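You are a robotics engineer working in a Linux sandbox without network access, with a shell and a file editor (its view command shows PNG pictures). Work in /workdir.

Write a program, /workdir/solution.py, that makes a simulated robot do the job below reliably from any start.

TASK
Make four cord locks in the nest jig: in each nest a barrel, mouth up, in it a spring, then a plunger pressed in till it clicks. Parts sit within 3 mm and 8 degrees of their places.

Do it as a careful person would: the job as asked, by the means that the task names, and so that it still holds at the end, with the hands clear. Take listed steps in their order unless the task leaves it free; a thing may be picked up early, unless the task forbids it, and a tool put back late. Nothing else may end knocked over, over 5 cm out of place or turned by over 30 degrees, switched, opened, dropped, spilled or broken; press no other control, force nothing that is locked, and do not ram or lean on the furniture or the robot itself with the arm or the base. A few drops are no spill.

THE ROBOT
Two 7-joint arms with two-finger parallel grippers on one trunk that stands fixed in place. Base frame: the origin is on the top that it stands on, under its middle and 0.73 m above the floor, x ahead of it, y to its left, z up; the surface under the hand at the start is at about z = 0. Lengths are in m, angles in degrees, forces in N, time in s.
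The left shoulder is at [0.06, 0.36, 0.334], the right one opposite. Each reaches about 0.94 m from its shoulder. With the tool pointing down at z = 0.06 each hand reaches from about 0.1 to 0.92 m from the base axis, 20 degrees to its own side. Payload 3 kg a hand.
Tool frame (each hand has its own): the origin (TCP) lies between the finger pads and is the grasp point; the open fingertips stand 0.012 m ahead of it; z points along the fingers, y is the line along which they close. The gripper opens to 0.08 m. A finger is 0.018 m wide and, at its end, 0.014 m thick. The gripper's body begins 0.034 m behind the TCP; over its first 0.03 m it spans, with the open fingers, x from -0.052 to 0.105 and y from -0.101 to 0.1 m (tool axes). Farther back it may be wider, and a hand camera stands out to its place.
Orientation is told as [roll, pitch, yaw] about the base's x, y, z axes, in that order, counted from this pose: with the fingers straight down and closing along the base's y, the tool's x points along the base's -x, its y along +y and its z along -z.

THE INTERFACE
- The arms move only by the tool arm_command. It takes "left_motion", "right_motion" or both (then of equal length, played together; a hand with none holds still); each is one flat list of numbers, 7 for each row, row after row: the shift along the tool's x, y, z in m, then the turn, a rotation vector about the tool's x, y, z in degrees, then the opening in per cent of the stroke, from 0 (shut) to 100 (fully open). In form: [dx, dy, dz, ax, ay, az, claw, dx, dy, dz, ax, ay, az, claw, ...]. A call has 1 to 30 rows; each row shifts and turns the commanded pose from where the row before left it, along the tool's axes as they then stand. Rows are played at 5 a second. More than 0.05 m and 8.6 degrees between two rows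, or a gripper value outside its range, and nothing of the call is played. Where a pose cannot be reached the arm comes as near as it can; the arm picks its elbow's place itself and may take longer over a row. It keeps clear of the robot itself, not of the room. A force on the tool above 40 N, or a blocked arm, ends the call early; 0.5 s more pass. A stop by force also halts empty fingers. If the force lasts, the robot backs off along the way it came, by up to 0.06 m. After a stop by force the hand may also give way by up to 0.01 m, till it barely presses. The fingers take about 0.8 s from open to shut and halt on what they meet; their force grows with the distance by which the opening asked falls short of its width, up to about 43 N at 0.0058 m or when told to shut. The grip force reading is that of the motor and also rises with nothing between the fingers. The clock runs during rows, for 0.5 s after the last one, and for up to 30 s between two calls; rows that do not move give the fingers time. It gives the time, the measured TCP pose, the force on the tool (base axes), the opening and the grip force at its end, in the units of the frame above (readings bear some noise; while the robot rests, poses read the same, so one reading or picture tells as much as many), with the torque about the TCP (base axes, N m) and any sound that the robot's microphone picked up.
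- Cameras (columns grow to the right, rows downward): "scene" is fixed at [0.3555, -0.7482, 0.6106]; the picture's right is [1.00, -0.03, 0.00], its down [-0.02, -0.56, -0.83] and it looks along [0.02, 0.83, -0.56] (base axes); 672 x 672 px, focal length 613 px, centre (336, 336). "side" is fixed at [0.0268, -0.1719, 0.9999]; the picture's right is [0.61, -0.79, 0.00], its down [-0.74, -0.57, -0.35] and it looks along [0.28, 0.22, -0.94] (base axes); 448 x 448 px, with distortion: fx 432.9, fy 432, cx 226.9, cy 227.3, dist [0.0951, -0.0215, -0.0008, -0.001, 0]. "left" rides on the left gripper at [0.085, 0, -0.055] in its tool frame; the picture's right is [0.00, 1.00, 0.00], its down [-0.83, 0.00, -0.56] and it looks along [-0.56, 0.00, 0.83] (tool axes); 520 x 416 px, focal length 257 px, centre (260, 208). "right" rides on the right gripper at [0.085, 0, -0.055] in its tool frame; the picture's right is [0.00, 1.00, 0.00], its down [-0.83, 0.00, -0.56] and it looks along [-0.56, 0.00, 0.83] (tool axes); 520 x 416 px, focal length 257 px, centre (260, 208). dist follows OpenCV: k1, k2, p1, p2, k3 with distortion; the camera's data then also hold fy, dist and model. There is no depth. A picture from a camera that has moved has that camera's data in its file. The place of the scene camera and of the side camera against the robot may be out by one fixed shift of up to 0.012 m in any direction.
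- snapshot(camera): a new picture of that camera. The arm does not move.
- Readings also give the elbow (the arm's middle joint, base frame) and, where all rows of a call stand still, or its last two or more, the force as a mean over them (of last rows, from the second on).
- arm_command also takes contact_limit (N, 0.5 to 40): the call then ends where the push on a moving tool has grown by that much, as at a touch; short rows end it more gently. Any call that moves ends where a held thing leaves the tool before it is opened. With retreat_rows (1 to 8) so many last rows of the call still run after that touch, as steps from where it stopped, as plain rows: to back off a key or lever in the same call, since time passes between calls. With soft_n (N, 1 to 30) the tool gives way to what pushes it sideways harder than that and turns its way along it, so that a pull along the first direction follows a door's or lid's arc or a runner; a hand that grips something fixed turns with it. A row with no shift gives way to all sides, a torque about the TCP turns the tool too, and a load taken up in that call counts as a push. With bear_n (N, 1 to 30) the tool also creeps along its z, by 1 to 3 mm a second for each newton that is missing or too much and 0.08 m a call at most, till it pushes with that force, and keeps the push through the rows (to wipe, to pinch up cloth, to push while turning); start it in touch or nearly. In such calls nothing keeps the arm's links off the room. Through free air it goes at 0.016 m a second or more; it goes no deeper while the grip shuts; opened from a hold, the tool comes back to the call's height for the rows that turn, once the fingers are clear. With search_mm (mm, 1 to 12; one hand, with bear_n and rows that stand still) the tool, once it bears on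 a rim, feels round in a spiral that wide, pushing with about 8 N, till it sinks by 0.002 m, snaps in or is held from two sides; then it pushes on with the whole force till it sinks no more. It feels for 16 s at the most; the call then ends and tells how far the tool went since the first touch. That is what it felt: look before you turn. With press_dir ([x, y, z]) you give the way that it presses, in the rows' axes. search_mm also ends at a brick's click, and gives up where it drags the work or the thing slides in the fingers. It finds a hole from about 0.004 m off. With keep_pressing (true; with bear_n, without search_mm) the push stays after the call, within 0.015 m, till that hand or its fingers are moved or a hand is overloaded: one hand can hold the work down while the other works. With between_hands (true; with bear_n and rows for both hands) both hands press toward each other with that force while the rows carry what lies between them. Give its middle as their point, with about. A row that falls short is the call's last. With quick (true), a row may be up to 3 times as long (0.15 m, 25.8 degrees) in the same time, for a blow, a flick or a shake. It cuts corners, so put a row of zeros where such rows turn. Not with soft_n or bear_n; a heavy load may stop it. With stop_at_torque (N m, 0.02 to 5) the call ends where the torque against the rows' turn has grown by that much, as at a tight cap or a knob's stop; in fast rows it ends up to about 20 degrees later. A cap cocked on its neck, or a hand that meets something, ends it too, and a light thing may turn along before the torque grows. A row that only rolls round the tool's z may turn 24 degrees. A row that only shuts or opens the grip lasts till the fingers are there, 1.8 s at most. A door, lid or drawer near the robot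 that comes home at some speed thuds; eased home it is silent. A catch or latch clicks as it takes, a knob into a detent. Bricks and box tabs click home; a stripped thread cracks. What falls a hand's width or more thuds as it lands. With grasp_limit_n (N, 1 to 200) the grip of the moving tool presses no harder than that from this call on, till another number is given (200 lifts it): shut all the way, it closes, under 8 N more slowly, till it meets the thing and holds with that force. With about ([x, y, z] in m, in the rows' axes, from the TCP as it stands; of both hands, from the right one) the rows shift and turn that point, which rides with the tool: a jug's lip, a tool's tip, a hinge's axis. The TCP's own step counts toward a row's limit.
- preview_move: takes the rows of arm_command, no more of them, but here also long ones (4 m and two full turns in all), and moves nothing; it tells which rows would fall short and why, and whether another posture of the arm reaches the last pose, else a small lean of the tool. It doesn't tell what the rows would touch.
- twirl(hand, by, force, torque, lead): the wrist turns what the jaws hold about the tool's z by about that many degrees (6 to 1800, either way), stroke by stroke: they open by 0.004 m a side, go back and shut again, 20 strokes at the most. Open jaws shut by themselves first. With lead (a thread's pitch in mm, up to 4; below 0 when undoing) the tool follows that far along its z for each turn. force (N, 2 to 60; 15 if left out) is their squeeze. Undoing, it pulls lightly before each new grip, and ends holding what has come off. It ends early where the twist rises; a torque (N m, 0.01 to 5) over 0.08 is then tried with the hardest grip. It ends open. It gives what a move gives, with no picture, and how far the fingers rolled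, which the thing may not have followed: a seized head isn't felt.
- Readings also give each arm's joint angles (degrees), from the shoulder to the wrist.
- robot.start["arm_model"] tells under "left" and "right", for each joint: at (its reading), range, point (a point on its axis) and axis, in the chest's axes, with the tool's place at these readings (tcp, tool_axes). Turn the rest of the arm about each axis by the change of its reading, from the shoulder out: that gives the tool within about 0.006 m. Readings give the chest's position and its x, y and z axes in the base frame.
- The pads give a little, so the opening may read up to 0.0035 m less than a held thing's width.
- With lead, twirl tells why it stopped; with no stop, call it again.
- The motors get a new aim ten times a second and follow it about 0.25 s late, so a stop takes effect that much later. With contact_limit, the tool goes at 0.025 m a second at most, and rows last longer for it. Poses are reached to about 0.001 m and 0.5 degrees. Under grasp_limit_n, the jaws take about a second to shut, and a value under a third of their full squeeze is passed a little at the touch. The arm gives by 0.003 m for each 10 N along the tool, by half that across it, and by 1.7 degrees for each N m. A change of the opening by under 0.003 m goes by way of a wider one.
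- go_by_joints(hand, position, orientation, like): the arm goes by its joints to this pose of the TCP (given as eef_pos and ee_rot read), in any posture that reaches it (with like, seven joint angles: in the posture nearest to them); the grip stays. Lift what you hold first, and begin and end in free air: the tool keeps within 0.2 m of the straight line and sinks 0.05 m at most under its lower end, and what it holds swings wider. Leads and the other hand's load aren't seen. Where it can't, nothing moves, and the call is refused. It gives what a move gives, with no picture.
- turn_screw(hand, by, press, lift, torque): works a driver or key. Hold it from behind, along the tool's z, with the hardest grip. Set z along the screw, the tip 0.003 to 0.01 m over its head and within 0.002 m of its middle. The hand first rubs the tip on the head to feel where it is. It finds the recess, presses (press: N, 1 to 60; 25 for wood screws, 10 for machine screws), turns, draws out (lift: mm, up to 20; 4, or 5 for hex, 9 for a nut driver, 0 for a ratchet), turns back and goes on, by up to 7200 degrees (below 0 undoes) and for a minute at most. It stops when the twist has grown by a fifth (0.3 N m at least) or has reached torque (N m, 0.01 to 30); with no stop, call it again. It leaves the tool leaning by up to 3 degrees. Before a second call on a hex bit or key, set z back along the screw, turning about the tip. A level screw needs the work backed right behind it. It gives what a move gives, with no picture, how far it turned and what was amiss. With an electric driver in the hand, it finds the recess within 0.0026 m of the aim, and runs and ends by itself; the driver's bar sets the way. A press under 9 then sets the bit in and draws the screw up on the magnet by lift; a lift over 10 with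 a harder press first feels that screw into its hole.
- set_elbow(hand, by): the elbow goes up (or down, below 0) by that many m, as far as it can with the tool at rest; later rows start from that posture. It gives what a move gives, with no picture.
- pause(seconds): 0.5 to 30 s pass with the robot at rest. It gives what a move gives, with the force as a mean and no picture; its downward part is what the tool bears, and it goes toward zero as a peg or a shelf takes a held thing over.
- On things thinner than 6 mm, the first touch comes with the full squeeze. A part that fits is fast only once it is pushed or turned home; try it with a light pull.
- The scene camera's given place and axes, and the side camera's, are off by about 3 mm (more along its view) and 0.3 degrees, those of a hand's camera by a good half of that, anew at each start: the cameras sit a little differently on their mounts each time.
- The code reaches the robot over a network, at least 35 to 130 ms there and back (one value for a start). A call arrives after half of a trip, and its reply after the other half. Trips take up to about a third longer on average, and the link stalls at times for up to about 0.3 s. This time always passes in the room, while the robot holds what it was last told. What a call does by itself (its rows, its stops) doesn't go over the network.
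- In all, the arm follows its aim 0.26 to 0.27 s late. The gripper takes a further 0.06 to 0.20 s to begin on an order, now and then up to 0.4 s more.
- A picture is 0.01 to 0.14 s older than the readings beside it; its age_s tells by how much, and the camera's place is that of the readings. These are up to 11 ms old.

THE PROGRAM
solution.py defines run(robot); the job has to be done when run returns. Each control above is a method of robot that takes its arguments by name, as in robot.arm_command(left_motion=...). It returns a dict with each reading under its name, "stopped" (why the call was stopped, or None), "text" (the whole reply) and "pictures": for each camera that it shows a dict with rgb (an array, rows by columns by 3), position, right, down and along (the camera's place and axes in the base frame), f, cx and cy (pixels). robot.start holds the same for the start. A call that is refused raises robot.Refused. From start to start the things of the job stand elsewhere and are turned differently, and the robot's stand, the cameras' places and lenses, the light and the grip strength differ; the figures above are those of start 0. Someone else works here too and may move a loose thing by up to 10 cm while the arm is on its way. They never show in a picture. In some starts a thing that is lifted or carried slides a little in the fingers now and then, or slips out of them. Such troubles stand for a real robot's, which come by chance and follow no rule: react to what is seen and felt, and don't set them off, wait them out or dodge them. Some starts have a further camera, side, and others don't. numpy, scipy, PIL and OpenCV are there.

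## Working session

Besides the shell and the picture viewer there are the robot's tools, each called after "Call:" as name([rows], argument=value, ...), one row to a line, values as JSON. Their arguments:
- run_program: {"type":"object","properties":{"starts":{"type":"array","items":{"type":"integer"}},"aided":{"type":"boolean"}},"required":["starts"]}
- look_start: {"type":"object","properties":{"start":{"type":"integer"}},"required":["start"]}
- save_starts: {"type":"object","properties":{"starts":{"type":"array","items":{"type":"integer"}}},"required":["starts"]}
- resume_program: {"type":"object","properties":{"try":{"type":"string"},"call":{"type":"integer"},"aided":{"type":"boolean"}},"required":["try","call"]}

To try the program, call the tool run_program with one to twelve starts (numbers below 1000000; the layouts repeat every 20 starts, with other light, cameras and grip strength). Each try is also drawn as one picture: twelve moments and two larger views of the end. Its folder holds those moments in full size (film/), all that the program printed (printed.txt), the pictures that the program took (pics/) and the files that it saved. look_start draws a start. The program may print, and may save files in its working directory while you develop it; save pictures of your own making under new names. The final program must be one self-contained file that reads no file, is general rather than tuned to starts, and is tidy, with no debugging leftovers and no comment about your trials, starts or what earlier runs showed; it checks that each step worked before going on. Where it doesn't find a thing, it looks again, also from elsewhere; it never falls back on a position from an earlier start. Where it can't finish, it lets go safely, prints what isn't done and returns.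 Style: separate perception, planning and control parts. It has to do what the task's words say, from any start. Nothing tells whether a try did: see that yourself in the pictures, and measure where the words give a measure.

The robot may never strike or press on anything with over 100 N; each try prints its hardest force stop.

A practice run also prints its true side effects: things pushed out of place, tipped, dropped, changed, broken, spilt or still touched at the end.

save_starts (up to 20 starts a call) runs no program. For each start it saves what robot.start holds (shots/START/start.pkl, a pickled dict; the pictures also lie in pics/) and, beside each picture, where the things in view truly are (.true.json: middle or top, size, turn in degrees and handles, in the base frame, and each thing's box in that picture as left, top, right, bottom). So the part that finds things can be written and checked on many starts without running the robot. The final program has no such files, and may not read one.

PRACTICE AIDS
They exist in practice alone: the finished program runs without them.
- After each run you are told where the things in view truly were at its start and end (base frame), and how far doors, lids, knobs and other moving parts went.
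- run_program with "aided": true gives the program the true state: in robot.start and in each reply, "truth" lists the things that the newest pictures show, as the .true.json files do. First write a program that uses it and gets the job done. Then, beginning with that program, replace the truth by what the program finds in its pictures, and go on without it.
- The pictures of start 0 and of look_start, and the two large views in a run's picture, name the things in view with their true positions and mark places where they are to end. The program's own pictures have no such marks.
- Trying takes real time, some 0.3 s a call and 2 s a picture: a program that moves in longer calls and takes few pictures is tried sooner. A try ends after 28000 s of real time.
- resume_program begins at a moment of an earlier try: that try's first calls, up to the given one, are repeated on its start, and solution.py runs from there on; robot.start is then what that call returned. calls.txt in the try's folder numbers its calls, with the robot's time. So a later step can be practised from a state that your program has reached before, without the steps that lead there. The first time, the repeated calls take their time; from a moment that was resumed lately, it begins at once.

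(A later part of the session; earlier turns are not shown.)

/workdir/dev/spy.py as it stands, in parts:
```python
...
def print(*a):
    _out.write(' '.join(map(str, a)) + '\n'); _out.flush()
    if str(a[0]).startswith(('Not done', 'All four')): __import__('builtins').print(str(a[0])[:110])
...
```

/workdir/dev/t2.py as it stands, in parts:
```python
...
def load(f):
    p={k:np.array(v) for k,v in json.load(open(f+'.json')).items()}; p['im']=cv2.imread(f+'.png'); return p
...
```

View /workdir/runs/022_start311/film.png

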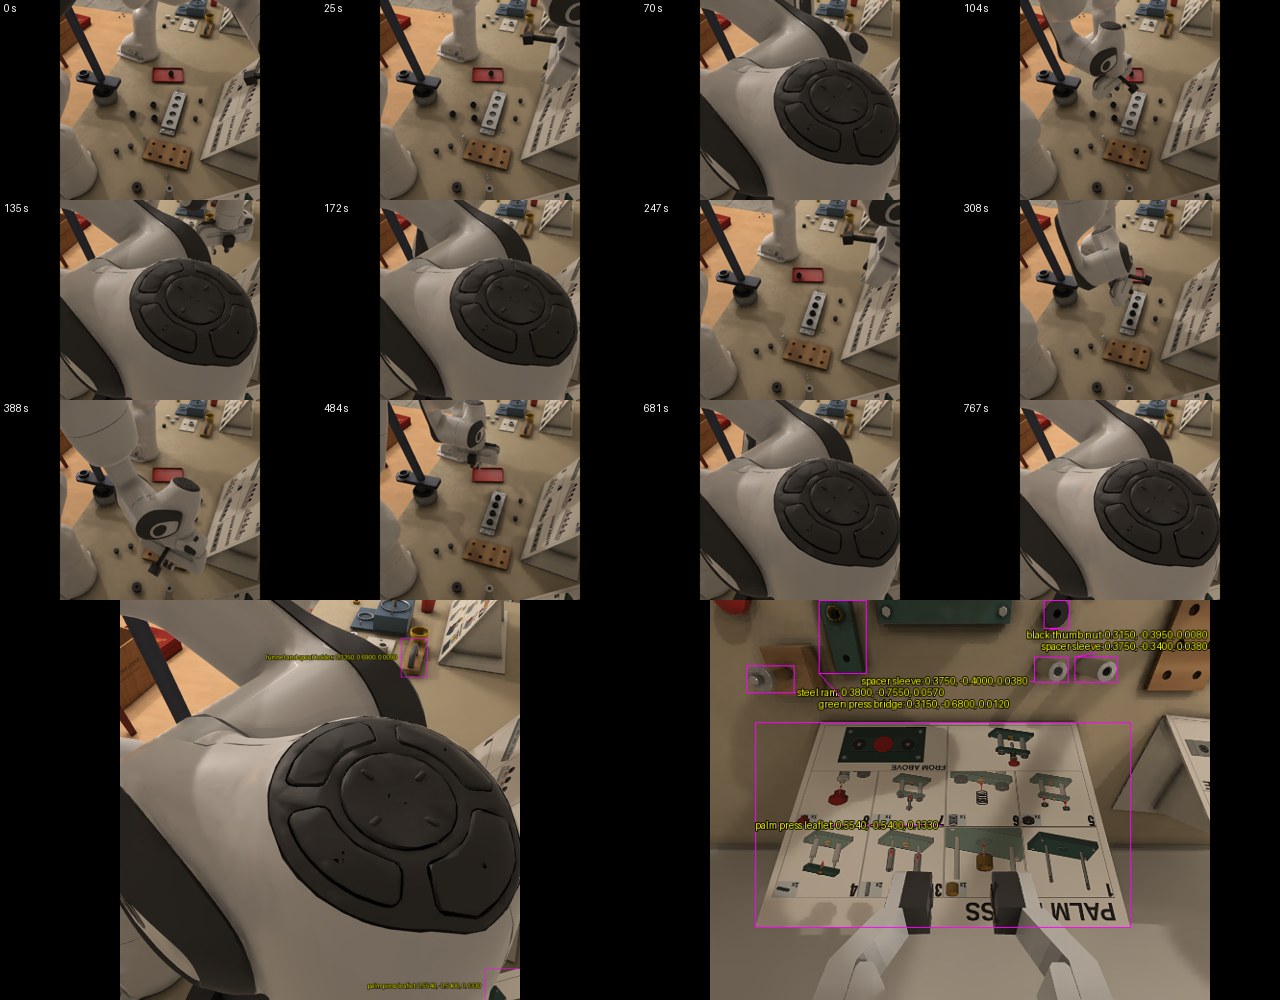

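Call:
run_program(starts=[312,313,314,315,316,317,318,319,325,334,337,338])

```text
start 312: the program ran to its end; ended at 717 s after 461 calls; force stops 0; side effects: none; picture: runs/023_start312/film.png
truly, at the start (base frame, m): big ball barrel middle [0.207, -0.01, 0.012], turned -142.0 degrees; short steel spring middle [0.367, -0.095, 0.003], turned -60.0 degrees; big ball barrel middle [0.244, 0.15, 0.016], turned 173.0 degrees; big ball barrel middle [0.428, -0.036, 0.012], turned -17.0 degrees; short steel spring middle [0.41, 0.059, 0.003], turned 50.0 degrees; big ball barrel middle [0.316, 0.319, 0.012], turned -166.0 degrees; short steel spring middle [0.432, 0.002, 0.003], turned -171.0 degrees; big plunger middle [0.225, -0.095, 0.01], turned -176.0 degrees; big plunger middle [0.376, -0.044, 0.01], turned 39.0 degrees; big plunger middle [0.061, -0.211, 0.01], turned 94.0 degrees; big plunger middle [0.491, -0.24, 0.01], turned -92.0 degrees; spacer sleeve middle [0.375, -0.34, 0.038], turned 90.0 degrees; set of cord locks leaflet middle [0.576, 0.036, 0.133], turned -86.0 degrees; spacer sleeve middle [0.375, -0.4, 0.038], turned 90.0 degrees; spring and plunger holder middle [0.33, -0.195, 0.006], turned -90.0 degrees; short steel spring coils middle [0.367, -0.095, 0.01], slid to 0.0 (shut 0.0, open 0.007)
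truly, at the end (base frame, m): big ball barrel middle [0.305, -0.068, 0.02], turned -141.0 degrees; big ball barrel middle [0.305, 0.068, 0.02], turned -110.0 degrees; big ball barrel middle [0.306, -0.022, 0.02], turned 24.0 degrees; big ball barrel middle [0.306, 0.022, 0.02], turned -166.0 degrees; big plunger middle [0.306, -0.022, 0.033], turned -160.0 degrees; big plunger middle [0.305, -0.068, 0.033], turned 70.0 degrees; big plunger middle [0.305, 0.068, 0.033], turned -2.0 degrees; big plunger middle [0.306, 0.022, 0.033], turned 58.0 degrees; palm press leaflet middle [0.554, -0.54, 0.133], turned -90.0 degrees; spacer sleeve middle [0.375, -0.4, 0.038], turned 90.0 degrees; spacer sleeve middle [0.375, -0.34, 0.038], turned 90.0 degrees; steel ram middle [0.38, -0.755, 0.057], turned 90.0 degrees; black thumb nut middle [0.315, -0.395, 0.008], turned 90.0 degrees; funnel and spout holder middle [0.335, 0.69, 0.009], turned -90.0 degrees; green press bridge middle [0.315, -0.68, 0.012], turned 0.0 degrees; brass nest die middle [0.255, -0.405, 0.01], turned 90.0 degrees
truly, parts that move: short steel spring coils slides from 0 (shut) to 7 (open) mm: 0 at the start, 0 to 0.7 on the way, 0.3 at the end
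Setback: the spring did not go in.
All four cord locks are made.

start 313: the program ran to its end; ended at 576 s after 350 calls; force stops 0; side effects: none; picture: runs/023_start313/film.png
truly, at the start (base frame, m): big ball barrel middle [0.234, 0.299, 0.012], turned -120.0 degrees; big ball barrel middle [0.217, 0.115, 0.012], turned -93.0 degrees; big ball barrel middle [0.177, 0.267, 0.012], turned -22.0 degrees; big ball barrel middle [0.217, -0.003, 0.012], turned 167.0 degrees; big plunger middle [0.327, -0.327, 0.01], turned 32.0 degrees; big plunger middle [0.172, 0.027, 0.01], turned 121.0 degrees; big plunger middle [0.387, -0.279, 0.01], turned -160.0 degrees; big plunger middle [0.391, 0.076, 0.01], turned 3.0 degrees; set of cord locks leaflet middle [0.579, 0.062, 0.133], turned -88.0 degrees; short steel spring coils middle [0.437, -0.07, 0.01], slid to 0.0 (shut 0.0, open 0.007); red barrel tray middle [0.315, 0.195, 0.006], turned -90.0 degrees; short steel spring coils middle [0.375, -0.032, 0.01], slid to 0.0 (shut 0.0, open 0.007); spring and plunger holder middle [0.33, -0.195, 0.006], turned -90.0 degrees
truly, at the end (base frame, m): big ball barrel middle [0.305, 0.022, 0.02], turned -92.0 degrees; short steel spring middle [0.305, 0.067, 0.014], turned 78.0 degrees; big ball barrel middle [0.305, -0.023, 0.02], turned -75.0 degrees; big ball barrel middle [0.305, 0.067, 0.02], turned 80.0 degrees; big ball barrel middle [0.306, -0.067, 0.02], turned 166.0 degrees; short steel spring middle [0.306, 0.022, 0.014], turned 174.0 degrees; big plunger middle [0.305, 0.067, 0.033], turned 137.0 degrees; big plunger middle [0.305, -0.023, 0.033], turned 166.0 degrees; big plunger middle [0.305, 0.022, 0.033], turned -26.0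 degrees; big plunger middle [0.306, -0.067, 0.033], turned -28.0 degrees; palm press leaflet middle [0.554, -0.54, 0.133], turned -90.0 degrees; spacer sleeve middle [0.375, -0.4, 0.038], turned 90.0 degrees; spacer sleeve middle [0.375, -0.34, 0.038], turned 90.0 degrees; steel ram middle [0.38, -0.755, 0.057], turned 90.0 degrees; black thumb nut middle [0.315, -0.395, 0.008], turned 90.0 degrees; funnel and spout holder middle [0.335, 0.69, 0.009], turned -90.0 degrees
truly, parts that move: short steel spring coils slides from 0 (shut) to 7 (open) mm: 0 at the start, 0 to 0.5 on the way, 0.3 at the end
All four cord locks are made.

start 314: the program ran to its end; ended at 792 s after 483 calls; force stops 0; side effects: none; picture: runs/023_start314/film.png
truly, at the start (base frame, m): big ball barrel middle [0.37, 0.024, 0.012], turned 57.0 degrees; big ball barrel middle [0.279, 0.134, 0.016], turned -56.0 degrees; short steel spring middle [0.087, 0.05, 0.003], turned 69.0 degrees; big ball barrel middle [0.194, -0.122, 0.012], turned 18.0 degrees; big ball barrel middle [0.342, -0.073, 0.012], turned 140.0 degrees; short steel spring middle [0.322, 0.067, 0.003], turned -26.0 degrees; big plunger middle [0.275, -0.343, 0.01], turned -64.0 degrees; big plunger middle [0.365, -0.152, 0.01], turned -64.0 degrees; big plunger middle [0.06, -0.072, 0.01], turned -10.0 degrees; big plunger middle [0.416, -0.231, 0.01], turned -166.0 degrees; set of cord locks leaflet middle [0.517, -0.1, 0.133], turned -86.0 degrees; short steel spring coils middle [0.322, 0.067, 0.01], slid to 0.0 (shut 0.0, open 0.007); red barrel tray middle [0.272, 0.172, 0.006], turned -120.0 degrees; palm press leaflet middle [0.504, -0.59, 0.133], turned -90.0 degrees; spacer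 sleeve middle [0.325, -0.39, 0.038], turned 90.0 degrees; spacer sleeve middle [0.325, -0.45, 0.038], turned 90.0 degrees
truly, at the end (base frame, m): big ball barrel middle [0.255, -0.028, 0.02], turned 104.0 degrees; big ball barrel middle [0.256, 0.017, 0.02], turned -40.0 degrees; short steel spring middle [0.255, 0.017, 0.014], turned 66.0 degrees; big ball barrel middle [0.255, -0.072, 0.02], turned 68.0 degrees; big ball barrel middle [0.256, -0.117, 0.02], turned 173.0 degrees; short steel spring middle [0.256, -0.027, 0.014], turned -55.0 degrees; big plunger middle [0.255, -0.028, 0.033], turned -79.0 degrees; big plunger middle [0.255, -0.072, 0.033], turned -139.0 degrees; big plunger middle [0.256, 0.017, 0.033], turned 65.0 degrees; big plunger middle [0.256, -0.117, 0.033], turned -108.0 degrees; palm press leaflet middle [0.504, -0.59, 0.133], turned -90.0 degrees; spacer sleeve middle [0.325, -0.45, 0.038], turned 90.0 degrees; spacer sleeve middle [0.325, -0.39, 0.038], turned 90.0 degrees; black thumb nut middle [0.265, -0.445, 0.008], turned 90.0 degrees; funnel and spout holder middle [0.285, 0.64, 0.009], turned -90.0 degrees; brass nest die middle [0.205, -0.455, 0.01], turned 90.0 degrees
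truly, parts that move: short steel spring coils slides from 0 (shut) to 7 (open) mm: 0 at the start, 0 to 0.5 on the way, 0.3 at the end
Setback: the fingers did not close on the barrel.
All four cord locks are made.

start 315: the program ran to its end; ended at 520 s after 345 calls; force stops 0; side effects: none; picture: runs/023_start315/film.png
truly, at the start (base frame, m): big ball barrel middle [0.419, 0.253, 0.012], turned 26.0 degrees; short steel spring middle [0.4, 0.072, 0.003], turned -111.0 degrees; big ball barrel middle [0.16, -0.162, 0.012], turned 137.0 degrees; short steel spring middle [0.231, 0.033, 0.003], turned 83.0 degrees; big ball barrel middle [0.164, 0.257, 0.012], turned -42.0 degrees; short steel spring middle [0.187, -0.094, 0.003], turned 154.0 degrees; big ball barrel middle [0.373, 0.005, 0.012], turned 40.0 degrees; short steel spring middle [0.358, -0.266, 0.003], turned 89.0 degrees; big plunger middle [0.383, -0.067, 0.01], turned -28.0 degrees; big plunger middle [0.197, -0.239, 0.01], turned 133.0 degrees; big plunger middle [0.288, -0.281, 0.01], turned -107.0 degrees; big plunger middle [0.137, -0.026, 0.01], turned 155.0 degrees; set of cord locks leaflet middle [0.557, -0.031, 0.133], turned -86.0 degrees; spacer sleeve middle [0.375, -0.34, 0.038], turned 90.0 degrees; red barrel tray middle [0.315, 0.195, 0.006], turned -90.0 degrees; short steel spring coils middle [0.358, -0.266, 0.01], slid to 0.0 (shut 0.0, open 0.007)
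truly, at the end (base frame, m): big ball barrel middle [0.305, 0.023, 0.02], turned -49.0 degrees; big ball barrel middle [0.305, -0.022, 0.02], turned 138.0 degrees; big ball barrel middle [0.305, 0.068, 0.02], turned 53.0 degrees; big ball barrel middle [0.305, -0.067, 0.02], turned 39.0 degrees; big plunger middle [0.305, -0.067, 0.033], turned 18.0 degrees; big plunger middle [0.305, 0.068, 0.033], turned -2.0 degrees; big plunger middle [0.305, -0.022, 0.033], turned -122.0 degrees; big plunger middle [0.305, 0.023, 0.033], turned 110.0 degrees; palm press leaflet middle [0.554, -0.54, 0.133], turned -90.0 degrees; spacer sleeve middle [0.375, -0.4, 0.038], turned 90.0 degrees; spacer sleeve middle [0.375, -0.34, 0.038], turned 90.0 degrees; steel ram middle [0.38, -0.755, 0.057], turned 90.0 degrees; black thumb nut middle [0.315, -0.395, 0.008], turned 90.0 degrees; funnel and spout holder middle [0.335, 0.69, 0.009], turned -90.0 degrees; green press bridge middle [0.315, -0.68, 0.012], turned 0.0 degrees; brass nest die middle [0.255, -0.405, 0.01], turned 90.0 degrees
truly, parts that move: short steel spring coils slides from 0 (shut) to 7 (open) mm: 0 at the start, 0 to 0.5 on the way, 0.3 at the end
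All four cord locks are made.

start 316: the program ran to its end; ended at 599 s after 361 calls; force stops 0; side effects: none; picture: runs/023_start316/film.png
truly, at the start (base frame, m): big ball barrel middle [0.383, -0.074, 0.012], turned -133.0 degrees; short steel spring middle [0.191, -0.02, 0.003], turned -18.0 degrees; big ball barrel middle [0.182, -0.207, 0.012], turned -172.0 degrees; short steel spring middle [0.483, -0.336, 0.003], turned -176.0 degrees; big ball barrel middle [0.347, 0.084, 0.016], turned 149.0 degrees; short steel spring middle [0.47, -0.398, 0.003], turned -52.0 degrees; big ball barrel middle [0.249, -0.179, 0.012], turned -48.0 degrees; big plunger middle [0.391, -0.201, 0.01], turned -11.0 degrees; big plunger middle [0.262, -0.058, 0.01], turned -107.0 degrees; big plunger middle [0.395, -0.12, 0.01], turned -69.0 degrees; big plunger middle [0.201, -0.067, 0.01], turned 97.0 degrees; set of cord locks leaflet middle [0.544, -0.1, 0.133], turned -90.0 degrees; spacer sleeve middle [0.375, -0.44, 0.038], turned 90.0 degrees; spacer sleeve middle [0.375, -0.5, 0.038], turned 90.0 degrees; black thumb nut middle [0.315, -0.495, 0.008], turned 90.0 degrees; black thumb nut middle [0.27, -0.44, 0.008], turned 90.0 degrees
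truly, at the end (base frame, m): big ball barrel middle [0.304, -0.167, 0.02], turned 124.0 degrees; big ball barrel middle [0.306, -0.077, 0.02], turned -112.0 degrees; big ball barrel middle [0.305, -0.032, 0.02], turned 166.0 degrees; big ball barrel middle [0.305, -0.122, 0.02], turned -9.0 degrees; big plunger middle [0.306, -0.077, 0.033], turned 49.0 degrees; big plunger middle [0.304, -0.167, 0.033], turned -151.0 degrees; big plunger middle [0.305, -0.122, 0.033], turned -9.0 degrees; big plunger middle [0.305, -0.032, 0.033], turned 141.0 degrees; spacer sleeve middle [0.375, -0.5, 0.038], turned 90.0 degrees; palm press leaflet middle [0.554, -0.64, 0.133], turned -90.0 degrees; spacer sleeve middle [0.375, -0.44, 0.038], turned 90.0 degrees; yellow inlet funnel middle [0.335, 0.66, 0.031], turned 90.0 degrees; black thumb nut middle [0.315, -0.495, 0.008], turned 90.0 degrees; funnel and spout holder middle [0.335, 0.59, 0.009], turned -90.0 degrees; brass nest die middle [0.255, -0.505, 0.01], turned 90.0 degrees; black thumb nut middle [0.27, -0.44, 0.008], turned 90.0 degrees
truly, parts that move: short steel spring coils slides from 0 (shut) to 7 (open) mm: 0 at the start, 0 to 0.5 on the way, 0.3 at the end
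All four cord locks are made.

start 317: the program ran to its end; ended at 750 s after 454 calls; force stops 0; side effects: none; picture: runs/023_start317/film.png
truly, at the start (base frame, m): big ball barrel middle [0.353, 0.224, 0.012], turned 160.0 degrees; big ball barrel middle [0.074, -0.068, 0.012], turned 19.0 degrees; big ball barrel middle [0.141, -0.101, 0.012], turned 46.0 degrees; short steel spring middle [0.352, -0.212, 0.003], turned 4.0 degrees; big ball barrel middle [0.205, -0.114, 0.012], turned 38.0 degrees; short steel spring middle [0.407, -0.147, 0.003], turned 172.0 degrees; big plunger middle [0.24, 0.013, 0.01], turned -47.0 degrees; big plunger middle [0.492, -0.323, 0.01], turned -125.0 degrees; big plunger middle [0.309, -0.031, 0.019], turned -60.0 degrees; big plunger middle [0.383, -0.393, 0.01], turned 108.0 degrees; set of cord locks leaflet middle [0.557, -0.067, 0.133], turned -97.0 degrees; spacer sleeve middle [0.375, -0.5, 0.038], turned 90.0 degrees; spacer sleeve middle [0.375, -0.44, 0.038], turned 90.0 degrees; palm press leaflet middle [0.554, -0.64, 0.133], turned -90.0 degrees; black thumb nut middle [0.315, -0.495, 0.008], turned 90.0 degrees; black thumb nut middle [0.27, -0.44, 0.008], turned 90.0 degrees
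truly, at the end (base frame, m): big ball barrel middle [0.305, -0.078, 0.02], turned 27.0 degrees; big ball barrel middle [0.305, -0.032, 0.02], turned -28.0 degrees; big ball barrel middle [0.306, -0.122, 0.02], turned 119.0 degrees; big ball barrel middle [0.306, -0.168, 0.02], turned 38.0 degrees; big plunger middle [0.306, -0.168, 0.033], turned -47.0 degrees; big plunger middle [0.305, -0.078, 0.033], turned 45.0 degrees; big plunger middle [0.305, -0.032, 0.033], turned -30.0 degrees; big plunger middle [0.306, -0.122, 0.033], turned 63.0 degrees; spacer sleeve middle [0.375, -0.5, 0.038], turned 90.0 degrees; palm press leaflet middle [0.554, -0.64, 0.133], turned -90.0 degrees; spacer sleeve middle [0.375, -0.44, 0.038], turned 90.0 degrees; yellow inlet funnel middle [0.335, 0.66, 0.031], turned 90.0 degrees; black thumb nut middle [0.315, -0.495, 0.008], turned 90.0 degrees; funnel and spout holder middle [0.335, 0.59, 0.009], turned -90.0 degrees; brass nest die middle [0.255, -0.505, 0.01], turned 90.0 degrees; black thumb nut middle [0.27, -0.44, 0.008], turned 90.0 degrees
truly, parts that move: short steel spring coils slides from 0 (shut) to 7 (open) mm: 0 at the start, 0 to 0.5 on the way, 0.3 at the end
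Setback: the barrel is not where it was seen.
All four cord locks are made.

start 318: the program ran to its end; ended at 655 s after 401 calls; force stops 0; side effects: none; picture: runs/023_start318/film.png
truly, at the start (base frame, m): big ball barrel middle [0.153, -0.018, 0.012], turned -4.0 degrees; big ball barrel middle [0.085, -0.006, 0.012], turned 57.0 degrees; short steel spring middle [0.206, -0.296, 0.003], turned -127.0 degrees; big ball barrel middle [0.399, -0.011, 0.012], turned 124.0 degrees; short steel spring middle [0.441, 0.101, 0.003], turned -102.0 degrees; big ball barrel middle [0.206, -0.062, 0.012], turned -142.0 degrees; short steel spring middle [0.433, -0.375, 0.003], turned -14.0 degrees; big plunger middle [0.223, -0.089, 0.009], turned 167.0 degrees; big plunger middle [0.417, -0.175, 0.01], turned 74.0 degrees; big plunger middle [0.384, -0.069, 0.01], turned -151.0 degrees; big plunger middle [0.204, -0.347, 0.01], turned 141.0 degrees; set of cord locks leaflet middle [0.581, -0.101, 0.133], turned -97.0 degrees; palm press leaflet middle [0.554, -0.59, 0.133], turned -90.0 degrees; spacer sleeve middle [0.375, -0.45, 0.038], turned 90.0 degrees; spacer sleeve middle [0.375, -0.39, 0.038], turned 90.0 degrees; short steel spring coils middle [0.433, -0.375, 0.01], slid to 0.0 (shut 0.0, open 0.007)
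truly, at the end (base frame, m): big ball barrel middle [0.305, -0.027, 0.02], turned 25.0 degrees; big ball barrel middle [0.306, 0.018, 0.02], turned -47.0 degrees; short steel spring middle [0.305, -0.072, 0.014], turned 177.0 degrees; big ball barrel middle [0.305, -0.118, 0.02], turned 108.0 degrees; short steel spring middle [0.306, 0.017, 0.014], turned -131.0 degrees; big ball barrel middle [0.305, -0.072, 0.02], turned -154.0 degrees; short steel spring middle [0.305, -0.117, 0.014], turned -130.0 degrees; big plunger middle [0.305, -0.027, 0.033], turned 164.0 degrees; big plunger middle [0.305, -0.072, 0.033], turned 119.0 degrees; big plunger middle [0.305, -0.118, 0.033], turned 179.0 degrees; big plunger middle [0.306, 0.018, 0.033], turned 170.0 degrees; palm press leaflet middle [0.554, -0.59, 0.133], turned -90.0 degrees; spacer sleeve middle [0.375, -0.45, 0.038], turned 90.0 degrees; spacer sleeve middle [0.375, -0.39, 0.038], turned 90.0 degrees; black thumb nut middle [0.315, -0.445, 0.008], turned 90.0 degrees; brass nest die middle [0.255, -0.455, 0.01], turned 90.0 degrees
truly, parts that move: short steel spring coils slides from 0 (shut) to 7 (open) mm: 0 at the start, 0 to 0.5 on the way, 0.3 at the end
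All four cord locks are made.

start 319: the program ran to its end; ended at 492 s after 335 calls; force stops 0; side effects: none; picture: runs/023_start319/film.png
truly, at the start (base frame, m): big ball barrel middle [0.205, -0.027, 0.012], turned -136.0 degrees; short steel spring middle [0.414, -0.052, 0.003], turned -8.0 degrees; big ball barrel middle [0.164, -0.108, 0.012], turned 49.0 degrees; big ball barrel middle [0.155, 0.004, 0.012], turned 5.0 degrees; short steel spring middle [0.405, 0.12, 0.003], turned 32.0 degrees; big ball barrel middle [0.164, 0.105, 0.012], turned -162.0 degrees; big plunger middle [0.084, -0.215, 0.01], turned -73.0 degrees; big plunger middle [0.245, -0.079, 0.01], turned 46.0 degrees; big plunger middle [0.37, -0.085, 0.01], turned 137.0 degrees; big plunger middle [0.321, -0.314, 0.01], turned 35.0 degrees; set of cord locks leaflet middle [0.579, -0.039, 0.133], turned -78.0 degrees; spacer sleeve middle [0.375, -0.34, 0.038], turned 90.0 degrees; spacer sleeve middle [0.375, -0.4, 0.038], turned 90.0 degrees; short steel spring coils middle [0.405, 0.12, 0.01], slid to 0.0 (shut 0.0, open 0.007); short steel spring coils middle [0.414, -0.052, 0.01], slid to 0.0 (shut 0.0, open 0.007); short steel spring coils middle [0.367, 0.038, 0.01], slid to 0.0 (shut 0.0, open 0.007)
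truly, at the end (base frame, m): big ball barrel middle [0.305, -0.068, 0.02], turned -139.0 degrees; big ball barrel middle [0.305, -0.023, 0.02], turned 7.0 degrees; short steel spring middle [0.304, 0.023, 0.014], turned -65.0 degrees; big ball barrel middle [0.305, 0.022, 0.02], turned 75.0 degrees; short steel spring middle [0.305, 0.067, 0.014], turned 32.0 degrees; big ball barrel middle [0.305, 0.067, 0.02], turned -134.0 degrees; big plunger middle [0.305, 0.067, 0.033], turned 52.0 degrees; big plunger middle [0.305, -0.023, 0.033], turned 91.0 degrees; big plunger middle [0.305, -0.068, 0.033], turned 165.0 degrees; big plunger middle [0.305, 0.022, 0.033], turned 19.0 degrees; palm press leaflet middle [0.554, -0.54, 0.133], turned -90.0 degrees; spacer sleeve middle [0.375, -0.4, 0.038], turned 90.0 degrees; spacer sleeve middle [0.375, -0.34, 0.038], turned 90.0 degrees; steel ram middle [0.38, -0.755, 0.057], turned 90.0 degrees; black thumb nut middle [0.315, -0.395, 0.008], turned 90.0 degrees; funnel and spout holder middle [0.335, 0.69, 0.009], turned -90.0 degrees
truly, parts that move: short steel spring coils slides from 0 (shut) to 7 (open) mm: 0 at the start, 0 to 0.5 on the way, 0.3 at the end
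All four cord locks are made.

start 325: the program ran to its end; ended at 1296 s after 825 calls; force stops 0; side effects: none; picture: runs/023_start325/film.png
truly, at the start (base frame, m): big ball barrel middle [0.152, -0.024, 0.012], turned 50.0 degrees; big ball barrel middle [0.195, 0.097, 0.012], turned 114.0 degrees; short steel spring middle [0.169, 0.032, 0.003], turned 59.0 degrees; big ball barrel middle [0.34, 0.342, 0.012], turned 49.0 degrees; short steel spring middle [0.397, 0.065, 0.003], turned -176.0 degrees; big ball barrel middle [0.365, 0.025, 0.012], turned -179.0 degrees; big plunger middle [0.376, 0.116, 0.01], turned -1.0 degrees; big plunger middle [0.206, 0.036, 0.01], turned 118.0 degrees; big plunger middle [0.349, 0.068, 0.01], turned 45.0 degrees; big plunger middle [0.229, 0.103, 0.01], turned 97.0 degrees; set of cord locks leaflet middle [0.593, 0.063, 0.133], turned -80.0 degrees; red barrel tray middle [0.315, 0.245, 0.006], turned -90.0 degrees; short steel spring coils middle [0.374, -0.079, 0.01], slid to 0.0 (shut 0.0, open 0.007); spacer sleeve middle [0.375, -0.29, 0.038], turned 90.0 degrees; short steel spring coils middle [0.397, 0.065, 0.01], slid to 0.0 (shut 0.0, open 0.007); spring and plunger holder middle [0.33, -0.145, 0.006], turned -90.0 degrees
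truly, at the end (base frame, m): big ball barrel middle [0.306, 0.072, 0.02], turned 81.0 degrees; big ball barrel middle [0.305, -0.017, 0.02], turned 106.0 degrees; big ball barrel middle [0.305, 0.028, 0.02], turned 36.0 degrees; big ball barrel middle [0.305, 0.118, 0.02], turned -58.0 degrees; big plunger middle [0.305, -0.017, 0.033], turned -61.0 degrees; big plunger middle [0.306, 0.072, 0.033], turned 164.0 degrees; big plunger middle [0.305, 0.118, 0.033], turned -15.0 degrees; big plunger middle [0.305, 0.028, 0.033], turned 30.0 degrees; palm press leaflet middle [0.554, -0.49, 0.133], turned -90.0 degrees; steel ram middle [0.38, -0.705, 0.057], turned 90.0 degrees; spacer sleeve middle [0.375, -0.35, 0.038], turned 90.0 degrees; green press bridge middle [0.315, -0.63, 0.012], turned 0.0 degrees; ram holder middle [0.38, -0.705, 0.019], turned -90.0 degrees; spacer sleeve middle [0.375, -0.29, 0.038], turned 90.0 degrees; black thumb nut middle [0.315, -0.345, 0.008], turned 90.0 degrees; funnel and spout holder middle [0.335, 0.74, 0.009], turned -90.0 degrees
truly, parts that move: short steel spring coils slides from 0 (shut) to 7 (open) mm: 0 at the start, 0 to 0.5 on the way, 0.3 at the end
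Setback: the barrel slipped out of the fingers.
Setback: the fingers did not close on the barrel.
Setback: the plunger is not where it was seen.
Setback: the plunger slipped out of the fingers.
Setback: the plunger has slid in the fingers.
Setback: the plunger has slid in the fingers.
All four cord locks are made.

start 334: the program ran to its end; ended at 748 s after 465 calls; force stops 0; side effects: none; picture: runs/023_start334/film.png
truly, at the start (base frame, m): big ball barrel middle [0.37, 0.024, 0.012], turned 57.0 degrees; big ball barrel middle [0.279, 0.134, 0.016], turned -56.0 degrees; short steel spring middle [0.087, 0.05, 0.003], turned 69.0 degrees; big ball barrel middle [0.193, -0.122, 0.012], turned 18.0 degrees; short steel spring middle [0.185, 0.01, 0.003], turned 58.0 degrees; big ball barrel middle [0.342, -0.073, 0.012], turned 140.0 degrees; short steel spring middle [0.322, 0.066, 0.003], turned -26.0 degrees; big plunger middle [0.274, -0.343, 0.01], turned -64.0 degrees; big plunger middle [0.365, -0.152, 0.01], turned -64.0 degrees; big plunger middle [0.06, -0.072, 0.01], turned -10.0 degrees; big plunger middle [0.416, -0.231, 0.01], turned -166.0 degrees; set of cord locks leaflet middle [0.517, -0.1, 0.133], turned -86.0 degrees; spacer sleeve middle [0.325, -0.39, 0.038], turned 90.0 degrees; spring and plunger holder middle [0.28, -0.245, 0.006], turned -90.0 degrees; spacer sleeve middle [0.325, -0.45, 0.038], turned 90.0 degrees; short steel spring coils middle [0.322, 0.066, 0.01], slid to 0.0 (shut 0.0, open 0.007)
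truly, at the end (base frame, m): big ball barrel middle [0.256, -0.027, 0.02], turned 117.0 degrees; big ball barrel middle [0.255, 0.017, 0.02], turned -42.0 degrees; big ball barrel middle [0.254, -0.073, 0.02], turned 63.0 degrees; big ball barrel middle [0.256, -0.117, 0.02], turned 170.0 degrees; short steel spring middle [0.255, 0.017, 0.014], turned -27.0 degrees; big plunger middle [0.256, -0.027, 0.033], turned -80.0 degrees; big plunger middle [0.254, -0.073, 0.033], turned -19.0 degrees; big plunger middle [0.255, 0.017, 0.033], turned 95.0 degrees; big plunger middle [0.256, -0.117, 0.033], turned -75.0 degrees; palm press leaflet middle [0.504, -0.59, 0.133], turned -90.0 degrees; spacer sleeve middle [0.325, -0.45, 0.038], turned 90.0 degrees; spacer sleeve middle [0.325, -0.39, 0.038], turned 90.0 degrees; black thumb nut middle [0.265, -0.445, 0.008], turned 90.0 degrees; brass nest die middle [0.205, -0.455, 0.01], turned 90.0 degrees; steel ram middle [0.33, -0.805, 0.057], turned 90.0 degrees; black thumb nut middle [0.22, -0.39, 0.008], turned 90.0 degrees
truly, parts that move: short steel spring coils slides from 0 (shut) to 7 (open) mm: 0 at the start, 0 to 0.5 on the way, 0.3 at the end
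Setback: the plunger has slid in the fingers.
Setback: the plunger has slid in the fingers.
All four cord locks are made.

start 337: the program ran to its end; ended at 1048 s after 590 calls; force stops 0; side effects: none; picture: runs/023_start337/film.png
truly, at the start (base frame, m): big ball barrel middle [0.353, 0.224, 0.012], turned 160.0 degrees; big ball barrel middle [0.074, -0.068, 0.012], turned 19.0 degrees; short steel spring middle [0.335, -0.426, 0.003], turned -27.0 degrees; big ball barrel middle [0.141, -0.101, 0.012], turned 46.0 degrees; short steel spring middle [0.352, -0.212, 0.003], turned 4.0 degrees; big ball barrel middle [0.205, -0.114, 0.012], turned 38.0 degrees; short steel spring middle [0.407, -0.147, 0.003], turned 172.0 degrees; big plunger middle [0.24, 0.013, 0.01], turned -47.0 degrees; big plunger middle [0.492, -0.323, 0.01], turned -125.0 degrees; big plunger middle [0.309, -0.031, 0.019], turned -60.0 degrees; big plunger middle [0.383, -0.393, 0.01], turned 108.0 degrees; set of cord locks leaflet middle [0.557, -0.067, 0.133], turned -97.0 degrees; short steel spring coils middle [0.407, -0.147, 0.01], slid to 0.0 (shut 0.0, open 0.007); spacer sleeve middle [0.375, -0.44, 0.038], turned 90.0 degrees; spacer sleeve middle [0.375, -0.5, 0.038], turned 90.0 degrees; red barrel tray middle [0.315, 0.095, 0.006], turned -90.0 degrees
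truly, at the end (base frame, m): big ball barrel middle [0.305, -0.076, 0.02], turned 145.0 degrees; big ball barrel middle [0.305, -0.122, 0.02], turned 80.0 degrees; big ball barrel middle [0.305, -0.033, 0.02], turned 93.0 degrees; big ball barrel middle [0.305, -0.167, 0.02], turned 35.0 degrees; big plunger middle [0.305, -0.167, 0.033], turned -107.0 degrees; big plunger middle [0.305, -0.076, 0.033], turned 45.0 degrees; big plunger middle [0.305, -0.122, 0.033], turned -30.0 degrees; big plunger middle [0.305, -0.033, 0.033], turned 78.0 degrees; spacer sleeve middle [0.375, -0.5, 0.038], turned 90.0 degrees; palm press leaflet middle [0.554, -0.64, 0.133], turned -90.0 degrees; spacer sleeve middle [0.375, -0.44, 0.038], turned 90.0 degrees; yellow inlet funnel middle [0.335, 0.66, 0.031], turned 90.0 degrees; black thumb nut middle [0.315, -0.495, 0.008], turned 90.0 degrees; funnel and spout holder middle [0.335, 0.59, 0.009], turned -90.0 degrees; brass nest die middle [0.255, -0.505, 0.01], turned 90.0 degrees; black thumb nut middle [0.27, -0.44, 0.008], turned 90.0 degrees
truly, parts that move: short steel spring coils slides from 0 (shut) to 7 (open) mm: 0 at the start, 0 to 0.5 on the way, 0.3 at the end
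Setback: the barrel is not where it was seen.
Setback: no way was found to take the spring.
All four cord locks are made.

start 338: the program ran to its end; ended at 625 s after 380 calls; force stops 0; side effects: none; picture: runs/023_start338/film.png
truly, at the start (base frame, m): big ball barrel middle [0.153, -0.018, 0.012], turned -4.0 degrees; big ball barrel middle [0.085, -0.006, 0.012], turned 57.0 degrees; big ball barrel middle [0.399, -0.011, 0.012], turned 124.0 degrees; short steel spring middle [0.441, 0.101, 0.003], turned -102.0 degrees; big ball barrel middle [0.206, -0.062, 0.012], turned -142.0 degrees; big plunger middle [0.223, -0.089, 0.009], turned 167.0 degrees; big plunger middle [0.417, -0.175, 0.01], turned 74.0 degrees; big plunger middle [0.384, -0.069, 0.01], turned -151.0 degrees; big plunger middle [0.204, -0.347, 0.01], turned 141.0 degrees; set of cord locks leaflet middle [0.581, -0.101, 0.133], turned -97.0 degrees; spacer sleeve middle [0.375, -0.45, 0.038], turned 90.0 degrees; spacer sleeve middle [0.375, -0.39, 0.038], turned 90.0 degrees; palm press leaflet middle [0.554, -0.59, 0.133], turned -90.0 degrees; short steel spring coils middle [0.441, 0.101, 0.01], slid to 0.0 (shut 0.0, open 0.007); black thumb nut middle [0.315, -0.445, 0.008], turned 90.0 degrees; black thumb nut middle [0.27, -0.39, 0.008], turned 90.0 degrees
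truly, at the end (base frame, m): big ball barrel middle [0.305, -0.027, 0.02], turned 28.0 degrees; big ball barrel middle [0.305, 0.018, 0.02], turned 103.0 degrees; big ball barrel middle [0.305, -0.117, 0.02], turned 111.0 degrees; short steel spring middle [0.306, 0.018, 0.014], turned -131.0 degrees; big ball barrel middle [0.306, -0.072, 0.02], turned -155.0 degrees; big plunger middle [0.305, -0.027, 0.033], turned 166.0 degrees; big plunger middle [0.306, -0.072, 0.033], turned 119.0 degrees; big plunger middle [0.305, -0.117, 0.033], turned 179.0 degrees; big plunger middle [0.305, 0.018, 0.033], turned 155.0 degrees; palm press leaflet middle [0.554, -0.59, 0.133], turned -90.0 degrees; spacer sleeve middle [0.375, -0.45, 0.038], turned 90.0 degrees; spacer sleeve middle [0.375, -0.39, 0.038], turned 90.0 degrees; black thumb nut middle [0.315, -0.445, 0.008], turned 90.0 degrees; brass nest die middle [0.255, -0.455, 0.01], turned 90.0 degrees; black thumb nut middle [0.27, -0.39, 0.008], turned 90.0 degrees; steel ram middle [0.38, -0.805, 0.057], turned 90.0 degrees
truly, parts that move: short steel spring coils slides from 0 (shut) to 7 (open) mm: 0 at the start, 0 to 0.8 on the way, 0.3 at the end
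All four cord locks are made.
```

```bash
cd /workdir; ls runs/023_start312 runs/023_start312/pics | head -30; ls runs/023_start312/pics | wc -l; sed -n 1,5p runs/023_start312/calls.txt | cut -c1-250; cat src/31_job.py
```

```text
runs/023_start312:
calls.txt
film
film.png
pics
printed.txt
solution.py

runs/023_start312/pics:
000_left.json
000_left.png
000_right.json
000_right.png
000_scene.json
000_scene.png
000_side.json
000_side.png
012_right.json
012_right.png
014_right.json
014_right.png
016_right.json
016_right.png
019_right.json
019_right.png
021_right.json
021_right.png
023_right.json
023_right.png
026_right.json
288
1 1.4 s arm_command
2 4.2 s arm_command
3 6.2 s go_by_joints
4 7.2 s arm_command
5 10.2 s arm_command


SQUEEZES = {BARREL: 20, SPRING: 9, PLUNGER: 30}
HARMLESS_SAG = {BARREL: 0.004, SPRING: 0.0026, PLUNGER: 0.0021}
PRESSES = (8, 18)
MOST_SURVEYS, MOST_VAIN_SURVEYS, MOST_STEPS = 12, 4, 60
SEARCH_SPOTS = [*box_corners((0.18, 0.4), (-0.33, -0.11, 0.11, 0.33), (0.0,)),
                *box_corners((0.06,), (-0.16, 0.16), (0.0,))]


class Job:
    """Carries the job out, one arm at a time, and checks each step."""

    def __init__(self, robot):
        self.arms = [Arm(robot, side) for side in ("right", "left")]
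        self.scene = self.planner = self.way_back = None
        self.stages = [0] * len(NEST_OFFSETS)
        self.survey_views, self.trouble_spots = [], []
        self.surveys = self.vain_surveys = self.regrips = 0

    # ---- Moving and looking ----

    def travel(self, arm, stance):
        """Brings an arm to a stance, with the other one parked; a refused route is planned anew."""
        for other in self.arms:
            if other is not arm:
                self.park(other)
        with arm.attempt(stance.pose):
            for _ in range(3):
                route = self.planner.route(arm, stance) if self.planner else [stance]
                if not route:
                    break
                with suppress(Refusal):
                    for stop in route:
                        arm.swing(stop)
                    return
            raise Refusal("there is no clear way")

    def park(self, arm):
        if not arm.parked:
            self.travel(arm, park_stance(arm.kinematics))
            arm.parked = True

    def look(self, arm):
        return arm.look(self.scene.ground)

    def look_at(self, spot, count, slant, arms=None, taken=(), distances=VIEW_DISTANCES):
        """Views of a spot from different sides; a viewpoint that can't be reached is replaced."""
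        views = []
        for _ in range(3):
            arm, reaches = self.planner.viewpoints(
                arms or self.arms, spot, count - len(views), slant, [*taken, *views], distances)
            with suppress(Refusal):
                for reach in reaches:
                    self.travel(arm, reach.hover)
                    views.append(self.look(arm))
                break
        return views

    def adopt(self, ground, views, loose):
        """Makes these findings the ones to plan with."""
        self.survey_views = [view.knowing(ground) for view in views]
        self.scene = Scene(ground, None, loose, self.stages)
        self.scene.clutter = map_clutter(views, self.scene.parts())
        self.planner = Planner(self.scene, self.arms)

    def overview(self):
        views = []
        for arm in self.arms:
            self.park(arm)
        for arm in self.arms:
            arm.grip(0.04)
            for stance in survey_stances(arm.kinematics):
                with suppress(Refusal):
                    arm.swing(stance)
                    views.append(arm.look())
            arm.swing(park_stance(arm.kinematics))
            arm.parked = True
            learn_bench_colour(arm.camera, views)
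        return views

    def survey(self):
        """Finds the jig, what is in it, the loose parts and the clutter."""
        self.surveys += 1
        views = self.overview()
        jig = find_jig(views)
        if jig is None:
            raise Surprise("the jig was not found")
        ground = Ground(jig, find_flats(views))
        self.adopt(ground, [view.knowing(ground) for view in views], [])
        middle = jig.nests().mean(0)
        close = [view for arm in self.arms[::-1] for view in self.look_at(middle, 4, 14, [arm])]
        jig, misfit = calibrate(close, jig) if close else (jig, np.inf)
        if misfit > 0.4:
            raise Surprise("the jig does not look as it should from near")
        ground = Ground(jig, find_flats(views))
        views = [view.knowing(ground) for view in views + close]
        self.take_stock(views[-len(close):], ground)
        bench = Scene(ground, self.scene.clutter, [], self.stages)
        self.adopt(ground, views, find_parts(views, bench))
        self.vain_surveys += 1
        if self.vain_surveys > 1:
            self.adopt(ground, views, find_parts(views + self.search(), bench))

    def search(self):
        """Further views of the bench, at another slant each time."""
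        slant = (34, 14, 54)[self.vain_surveys % 3]
        return [view for spot in sorted(SEARCH_SPOTS, key=lambda spot: spot[1])
                for view in self.look_at(spot, 2, slant, distances=VIEW_DISTANCES[1:])]

    def take_stock(self, views, ground):
        """Brings the nests' stages in line with what the views show."""
        for index, nest in enumerate(ground.jig.nests()):
            count, stage = count_by_vote(views, nest), self.stages[index]
            differs = count not in (None, min(stage, UNPRESSED))
            if differs and (stage or barrel_is_upright(views, nest, ground)):
                self.stages[index] = count

    def examine(self, guess):
        """Looks at a part from near; gives its place and attitude, and the views."""
        views = self.look_at(guess.centre, 2, 34) or self.no_way(f"look at the {guess.shape.name}")
        part = identify(views, guess, self.scene)
        if part.tilt or part.shape is not guess.shape or not part.convincing:
            views += self.look_at(part.centre, 2, 54, taken=views)
            far = views_of(guess.centre, self.survey_views, 3) if len(views) == 1 else []
            part = identify(views + far, guess, self.scene)
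        if not part.convincing:
            raise Surprise(f"the {guess.shape.name} is not where it was seen")
        self.scene.loose[self.scene.loose.index(guess)] = part
        return part, views

    def confirm(self, arm, nest, stage):
        """Checks that a nest shows the parts of a stage, if need be from further sides."""
        spot, count = self.scene.nests[nest], min(stage, UNPRESSED)
        if (count_in_nest(self.look(arm), spot) != count
                and count_by_vote(self.look_at(spot + 0.01 * UP, 3, 14), spot) != count):
            raise Surprise(f"the {ASSEMBLY[count - 1].name} does not sit in its place")
        self.stages[nest] = stage
        self.vain_surveys = self.regrips = 0
        self.forget_mishaps()

    def forget_mishaps(self):
        for arm in self.arms:
            arm.mishaps = Mishaps()

    def no_way(self, deed):
        self.forget_mishaps()
        raise Surprise(f"no way was found to {deed}")

    # ---- Handling parts ----

    def pinpoint(self, arm, part, views):
        """Looks at a part once more, with the camera of the hand that is about to take it."""
        view = self.look(arm)
        seen = relocate([view], part, self.scene)
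        if seen.quality < -0.4 or (seen.convincing and apart(seen.centre, part.centre) > 0.004):
            raise Surprise(f"the {part.shape.name} is no longer where it was")
        own = [other for other in views if other.camera is arm.camera]
        return relocate([view, *own] if seen.convincing else own or views, part, self.scene)

    def pick_up(self, arm, plan, part, views):
        pinch = plan.grip.pinch
        arm.grip(pinch.opening)
        self.travel(arm, plan.pick.hover)
        with arm.attempt(plan.pick.pose):
            seen = self.pinpoint(arm, part, views)
            pose = plan.pick.pose.shifted((seen.centre - part.centre) * [1, 1, 0])
            if arm.slide(pose.shifted(0.001 * unit(arm.aim.p - pose.p)), 0.01, touch=5):
                raise Surprise("the hand touched something on its way")
            arm.settle(pose, 0.001)
            arm.grip(0.0, SQUEEZES[part.shape])
            if not pinch.narrowest < arm.width < pinch.widest:
                arm.grip(pinch.opening)
                raise Surprise(f"the fingers did not close on the {part.shape.name}")
        load = seen.seen_from(arm.pose)
        arm.load = replace(load, centre=load.centre * [1, 0, 1])
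        self.way_back = plan.pick, goal_under(seen)
        self.scene.loose.remove(part)
        arm.retreat()

    def line_up(self, arm, reach, goal):
        """Brings the load from the hover to just over a goal; gives the way that is left."""
        load = arm.load.carried_by(reach.pose)
        rise = max(goal.rim - load.points[:, 2].min(), 0) + 0.005
        over = reach.pose.shifted(np.r_[(goal.spot - load.centre)[:2], rise])
        with arm.attempt(reach.pose):
            arm.slide(over.shifted(0.001 * UP), 0.012)
            arm.settle(over, 0.0008)
        return rise

    def put_on_bench(self, arm, reach, goal):
        self.travel(arm, reach.hover)
        rise = self.line_up(arm, reach, goal)
        if arm.slide(arm.aim.shifted(-(rise + 0.0005) * UP), 0.001, touch=3):
            arm.slide(arm.aim.shifted(0.0008 * UP))
        self.scene.loose.append(arm.load.carried_by(arm.pose))
        arm.let_go()
        arm.retreat()

    def approach_nest(self, arm, reach, goal):
        """Lines the load up over its nest and checks both; gives the way left and the sag."""
        self.travel(arm, reach.hover)
        views = [self.look(arm)]
        count = count_in_nest(views[0], self.scene.nests[goal.nest], arm.load)
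        if count not in (None, self.stages[goal.nest]) and not self.regrips:
            self.regrips += 1
            raise Surprise("the nest does not look as it was left")
        rise = self.line_up(arm, reach, goal)
        slid = sag(views + [self.look(arm)], arm.load)
        if abs(slid) > HARMLESS_SAG[arm.load.shape] and self.regrips < 2:
            self.regrips += 1
            raise Setback(f"the {arm.load.shape.name} has slid in the fingers")
        return rise, slid

    def fit(self, arm, reach, goal):
        """Puts the load into its nest, and presses it home if it is a plunger."""
        shape = arm.load.shape
        rise, slid = self.approach_nest(arm, reach, goal)
        arm.heard_click = False
        touched = arm.slide(arm.aim.shifted(-rise * UP), touch=3)
        short = arm.pose.p[2] - reach.pose.p[2] - max(slid, 0)
        if touched and not arm.heard_click and short > 0.003:
            arm.mishaps.poses.append(reach.pose)
            raise Surprise(f"the {shape.name} did not go in")
        if shape is PLUNGER:
            self.press(arm, 0.006)
        arm.let_go()
        arm.retreat()
        clicked = shape is PLUNGER and arm.heard_click
        self.confirm(arm, goal.nest, FINISHED if clicked else self.stages[goal.nest] + 1)

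    def press(self, arm, depth):
        """Presses down, first lightly and then harder, until a click is heard."""
        for force in PRESSES:
            if not arm.heard_click:
                arm.slide(arm.aim.shifted(-depth * UP), 0.002, touch=force)

    def press_with_fingertips(self, nest):
        arm, reach = self.planner.fingertip_press(nest) or self.no_way("press the plunger")
        arm.grip(0.0, SQUEEZES[PLUNGER])
        self.travel(arm, reach.hover)
        arm.heard_click = False
        arm.slide(reach.pose, 0.01, touch=3)
        self.press(arm, 0.012)
        if not arm.heard_click:
            raise Surprise("the plunger did not click")
        arm.retreat()
        self.confirm(arm, nest, FINISHED)

    def handle(self, guess, nest):
        """Brings a part into a nest, or one step nearer to it."""
        self.trouble_spots.append(guess.centre)
        part, views = self.examine(guess)
        if part.shape is guess.shape:
            arm, plan = (self.planner.transfer(part, nest)
                         or self.no_way(f"take the {part.shape.name}"))
            self.pick_up(arm, plan, part, views)
            put = self.put_on_bench if plan.goal.nest is None else self.fit
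            put(arm, plan.put, plan.goal)
        self.trouble_spots.pop()

    # ---- The job as a whole ----

    def step(self):
        """Does the next thing: barrels, then springs, then plungers. False if none is left."""
        if stray := self.planner.part_in_the_way():
            self.handle(stray, None)
            return True
        unfinished = [(stage, nest) for nest, stage in enumerate(self.stages) if stage < FINISHED]
        for stage, nest in sorted(unfinished):
            if stage == UNPRESSED:
                self.press_with_fingertips(nest)
                return True
            if part := self.planner.likeliest(ASSEMBLY[stage], self.trouble_spots):
                self.handle(part, nest)
                return True
        if unfinished and self.vain_surveys < MOST_VAIN_SURVEYS:
            raise Surprise(f"a {ASSEMBLY[min(self.stages)].name} is missing")
        return self.final_look()

    def final_look(self):
        """Tells whether the nests turn out to need more work."""
        before = list(self.stages)
        self.take_stock(self.look_at(self.scene.nests.mean(0), 3, 14), self.scene.ground)
        return self.stages != before

    def free_hand(self, arm):
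        """Gets a hand out into free air, and anything that it holds safely down."""
        for attempt in range(4):
            with suppress(Setback):
                arm.retreat()
                if arm.load:
                    way = self.planner.way_to_bench(arm) if attempt < 3 else None
                    self.put_on_bench(arm, *(way or self.way_back))
                return
        with suppress(Setback):
            if arm.load:
                arm.slide(arm.aim.shifted(-arm.aim.p[2] * UP), 0.003, touch=3)
            arm.let_go()
            arm.retreat()

    def work(self):
        stale = True
        for _ in range(MOST_STEPS):
            try:
                if stale and self.surveys == MOST_SURVEYS:
                    return
                if stale:
                    self.survey()
                    stale = False
                if not self.step():
                    return
            except Setback as setback:
                print(f"Setback: {setback}.")
                stale |= isinstance(setback, Surprise)
                for arm in self.arms:
                    self.free_hand(arm)

    def run(self):
        for arm in self.arms:
            with suppress(Setback):
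                arm.slide(arm.aim.shifted(max(0, 0.33 - arm.aim.p[2]) * UP))
                arm.slide(park_stance(arm.kinematics).pose, step=0.045)
            with suppress(Setback):
                arm.swing(park_stance(arm.kinematics))
            arm.parked = True
        self.work()
        for arm in self.arms:
            with suppress(Setback):
                self.park(arm)
        lacks = ("no barrel", "no spring", "no plunger", "a plunger that has not clicked")
        undone = [f"nest {nest + 1} has {lacks[stage]}" for nest, stage in enumerate(self.stages)
                  if stage < FINISHED]
        print("Not done: " + "; ".join(undone) + "." if undone else "All four cord locks are made.")


def run(robot):
    Job(robot).run()
```

```bash
cd /workdir && cat runs/023_start312/pics/012_right.json; echo; cat > dev/t100.py <<'E'
# crops round the nests in a run's close pictures
import sys, glob, json, numpy as np, cv2, os
run=sys.argv[1]; c=np.array([float(x) for x in sys.argv[2].split(',')]+[0.03]); lo,hi=int(sys.argv[3]),int(sys.argv[4])
tiles=[]
for f in sorted(glob.glob(f'runs/{run}/pics/*.json')):
    n=int(os.path.basename(f)[:3])
    if not lo<=n<=hi: continue
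    j=json.load(open(f))
    if 'position' not in j: continue
    d=c-np.array(j['position']); z=d@j['along']
    if z<=0 or z>0.22: continue
    u=j['cx']+j['f']*(d@j['right'])/z; v=j['cy']+j['f']*(d@j['down'])/z
    if not(90<u<430 and 60<v<380): continue
    im=cv2.imread(f[:-5]+'.png'); im=cv2.resize(im,None,fx=.5,fy=.5,interpolation=cv2.INTER_AREA)
    cv2.putText(im,os.path.basename(f)[:-5],(3,12),0,.4,(0,255,255)); tiles.append(im)
print(len(tiles))
cols=6
while len(tiles)%cols: tiles.append(tiles[0]*0)
cv2.imwrite('v/a.png',np.vstack([np.hstack(tiles[i:i+cols]) for i in range(0,len(tiles),cols)]))
E
python dev/t100.py 023_start312 0.305,0.0 130 330
```

```text
{"position": [0.6157, -0.4411, 0.4095], "right": [-0.0002, -1.0, -0.0069], "down": [-0.9116, -0.0027, 0.4111], "along": [-0.4111, 0.0063, -0.9115], "f": 256.8, "cx": 260.0, "cy": 208.0, "age_s": 0.055}
24
```

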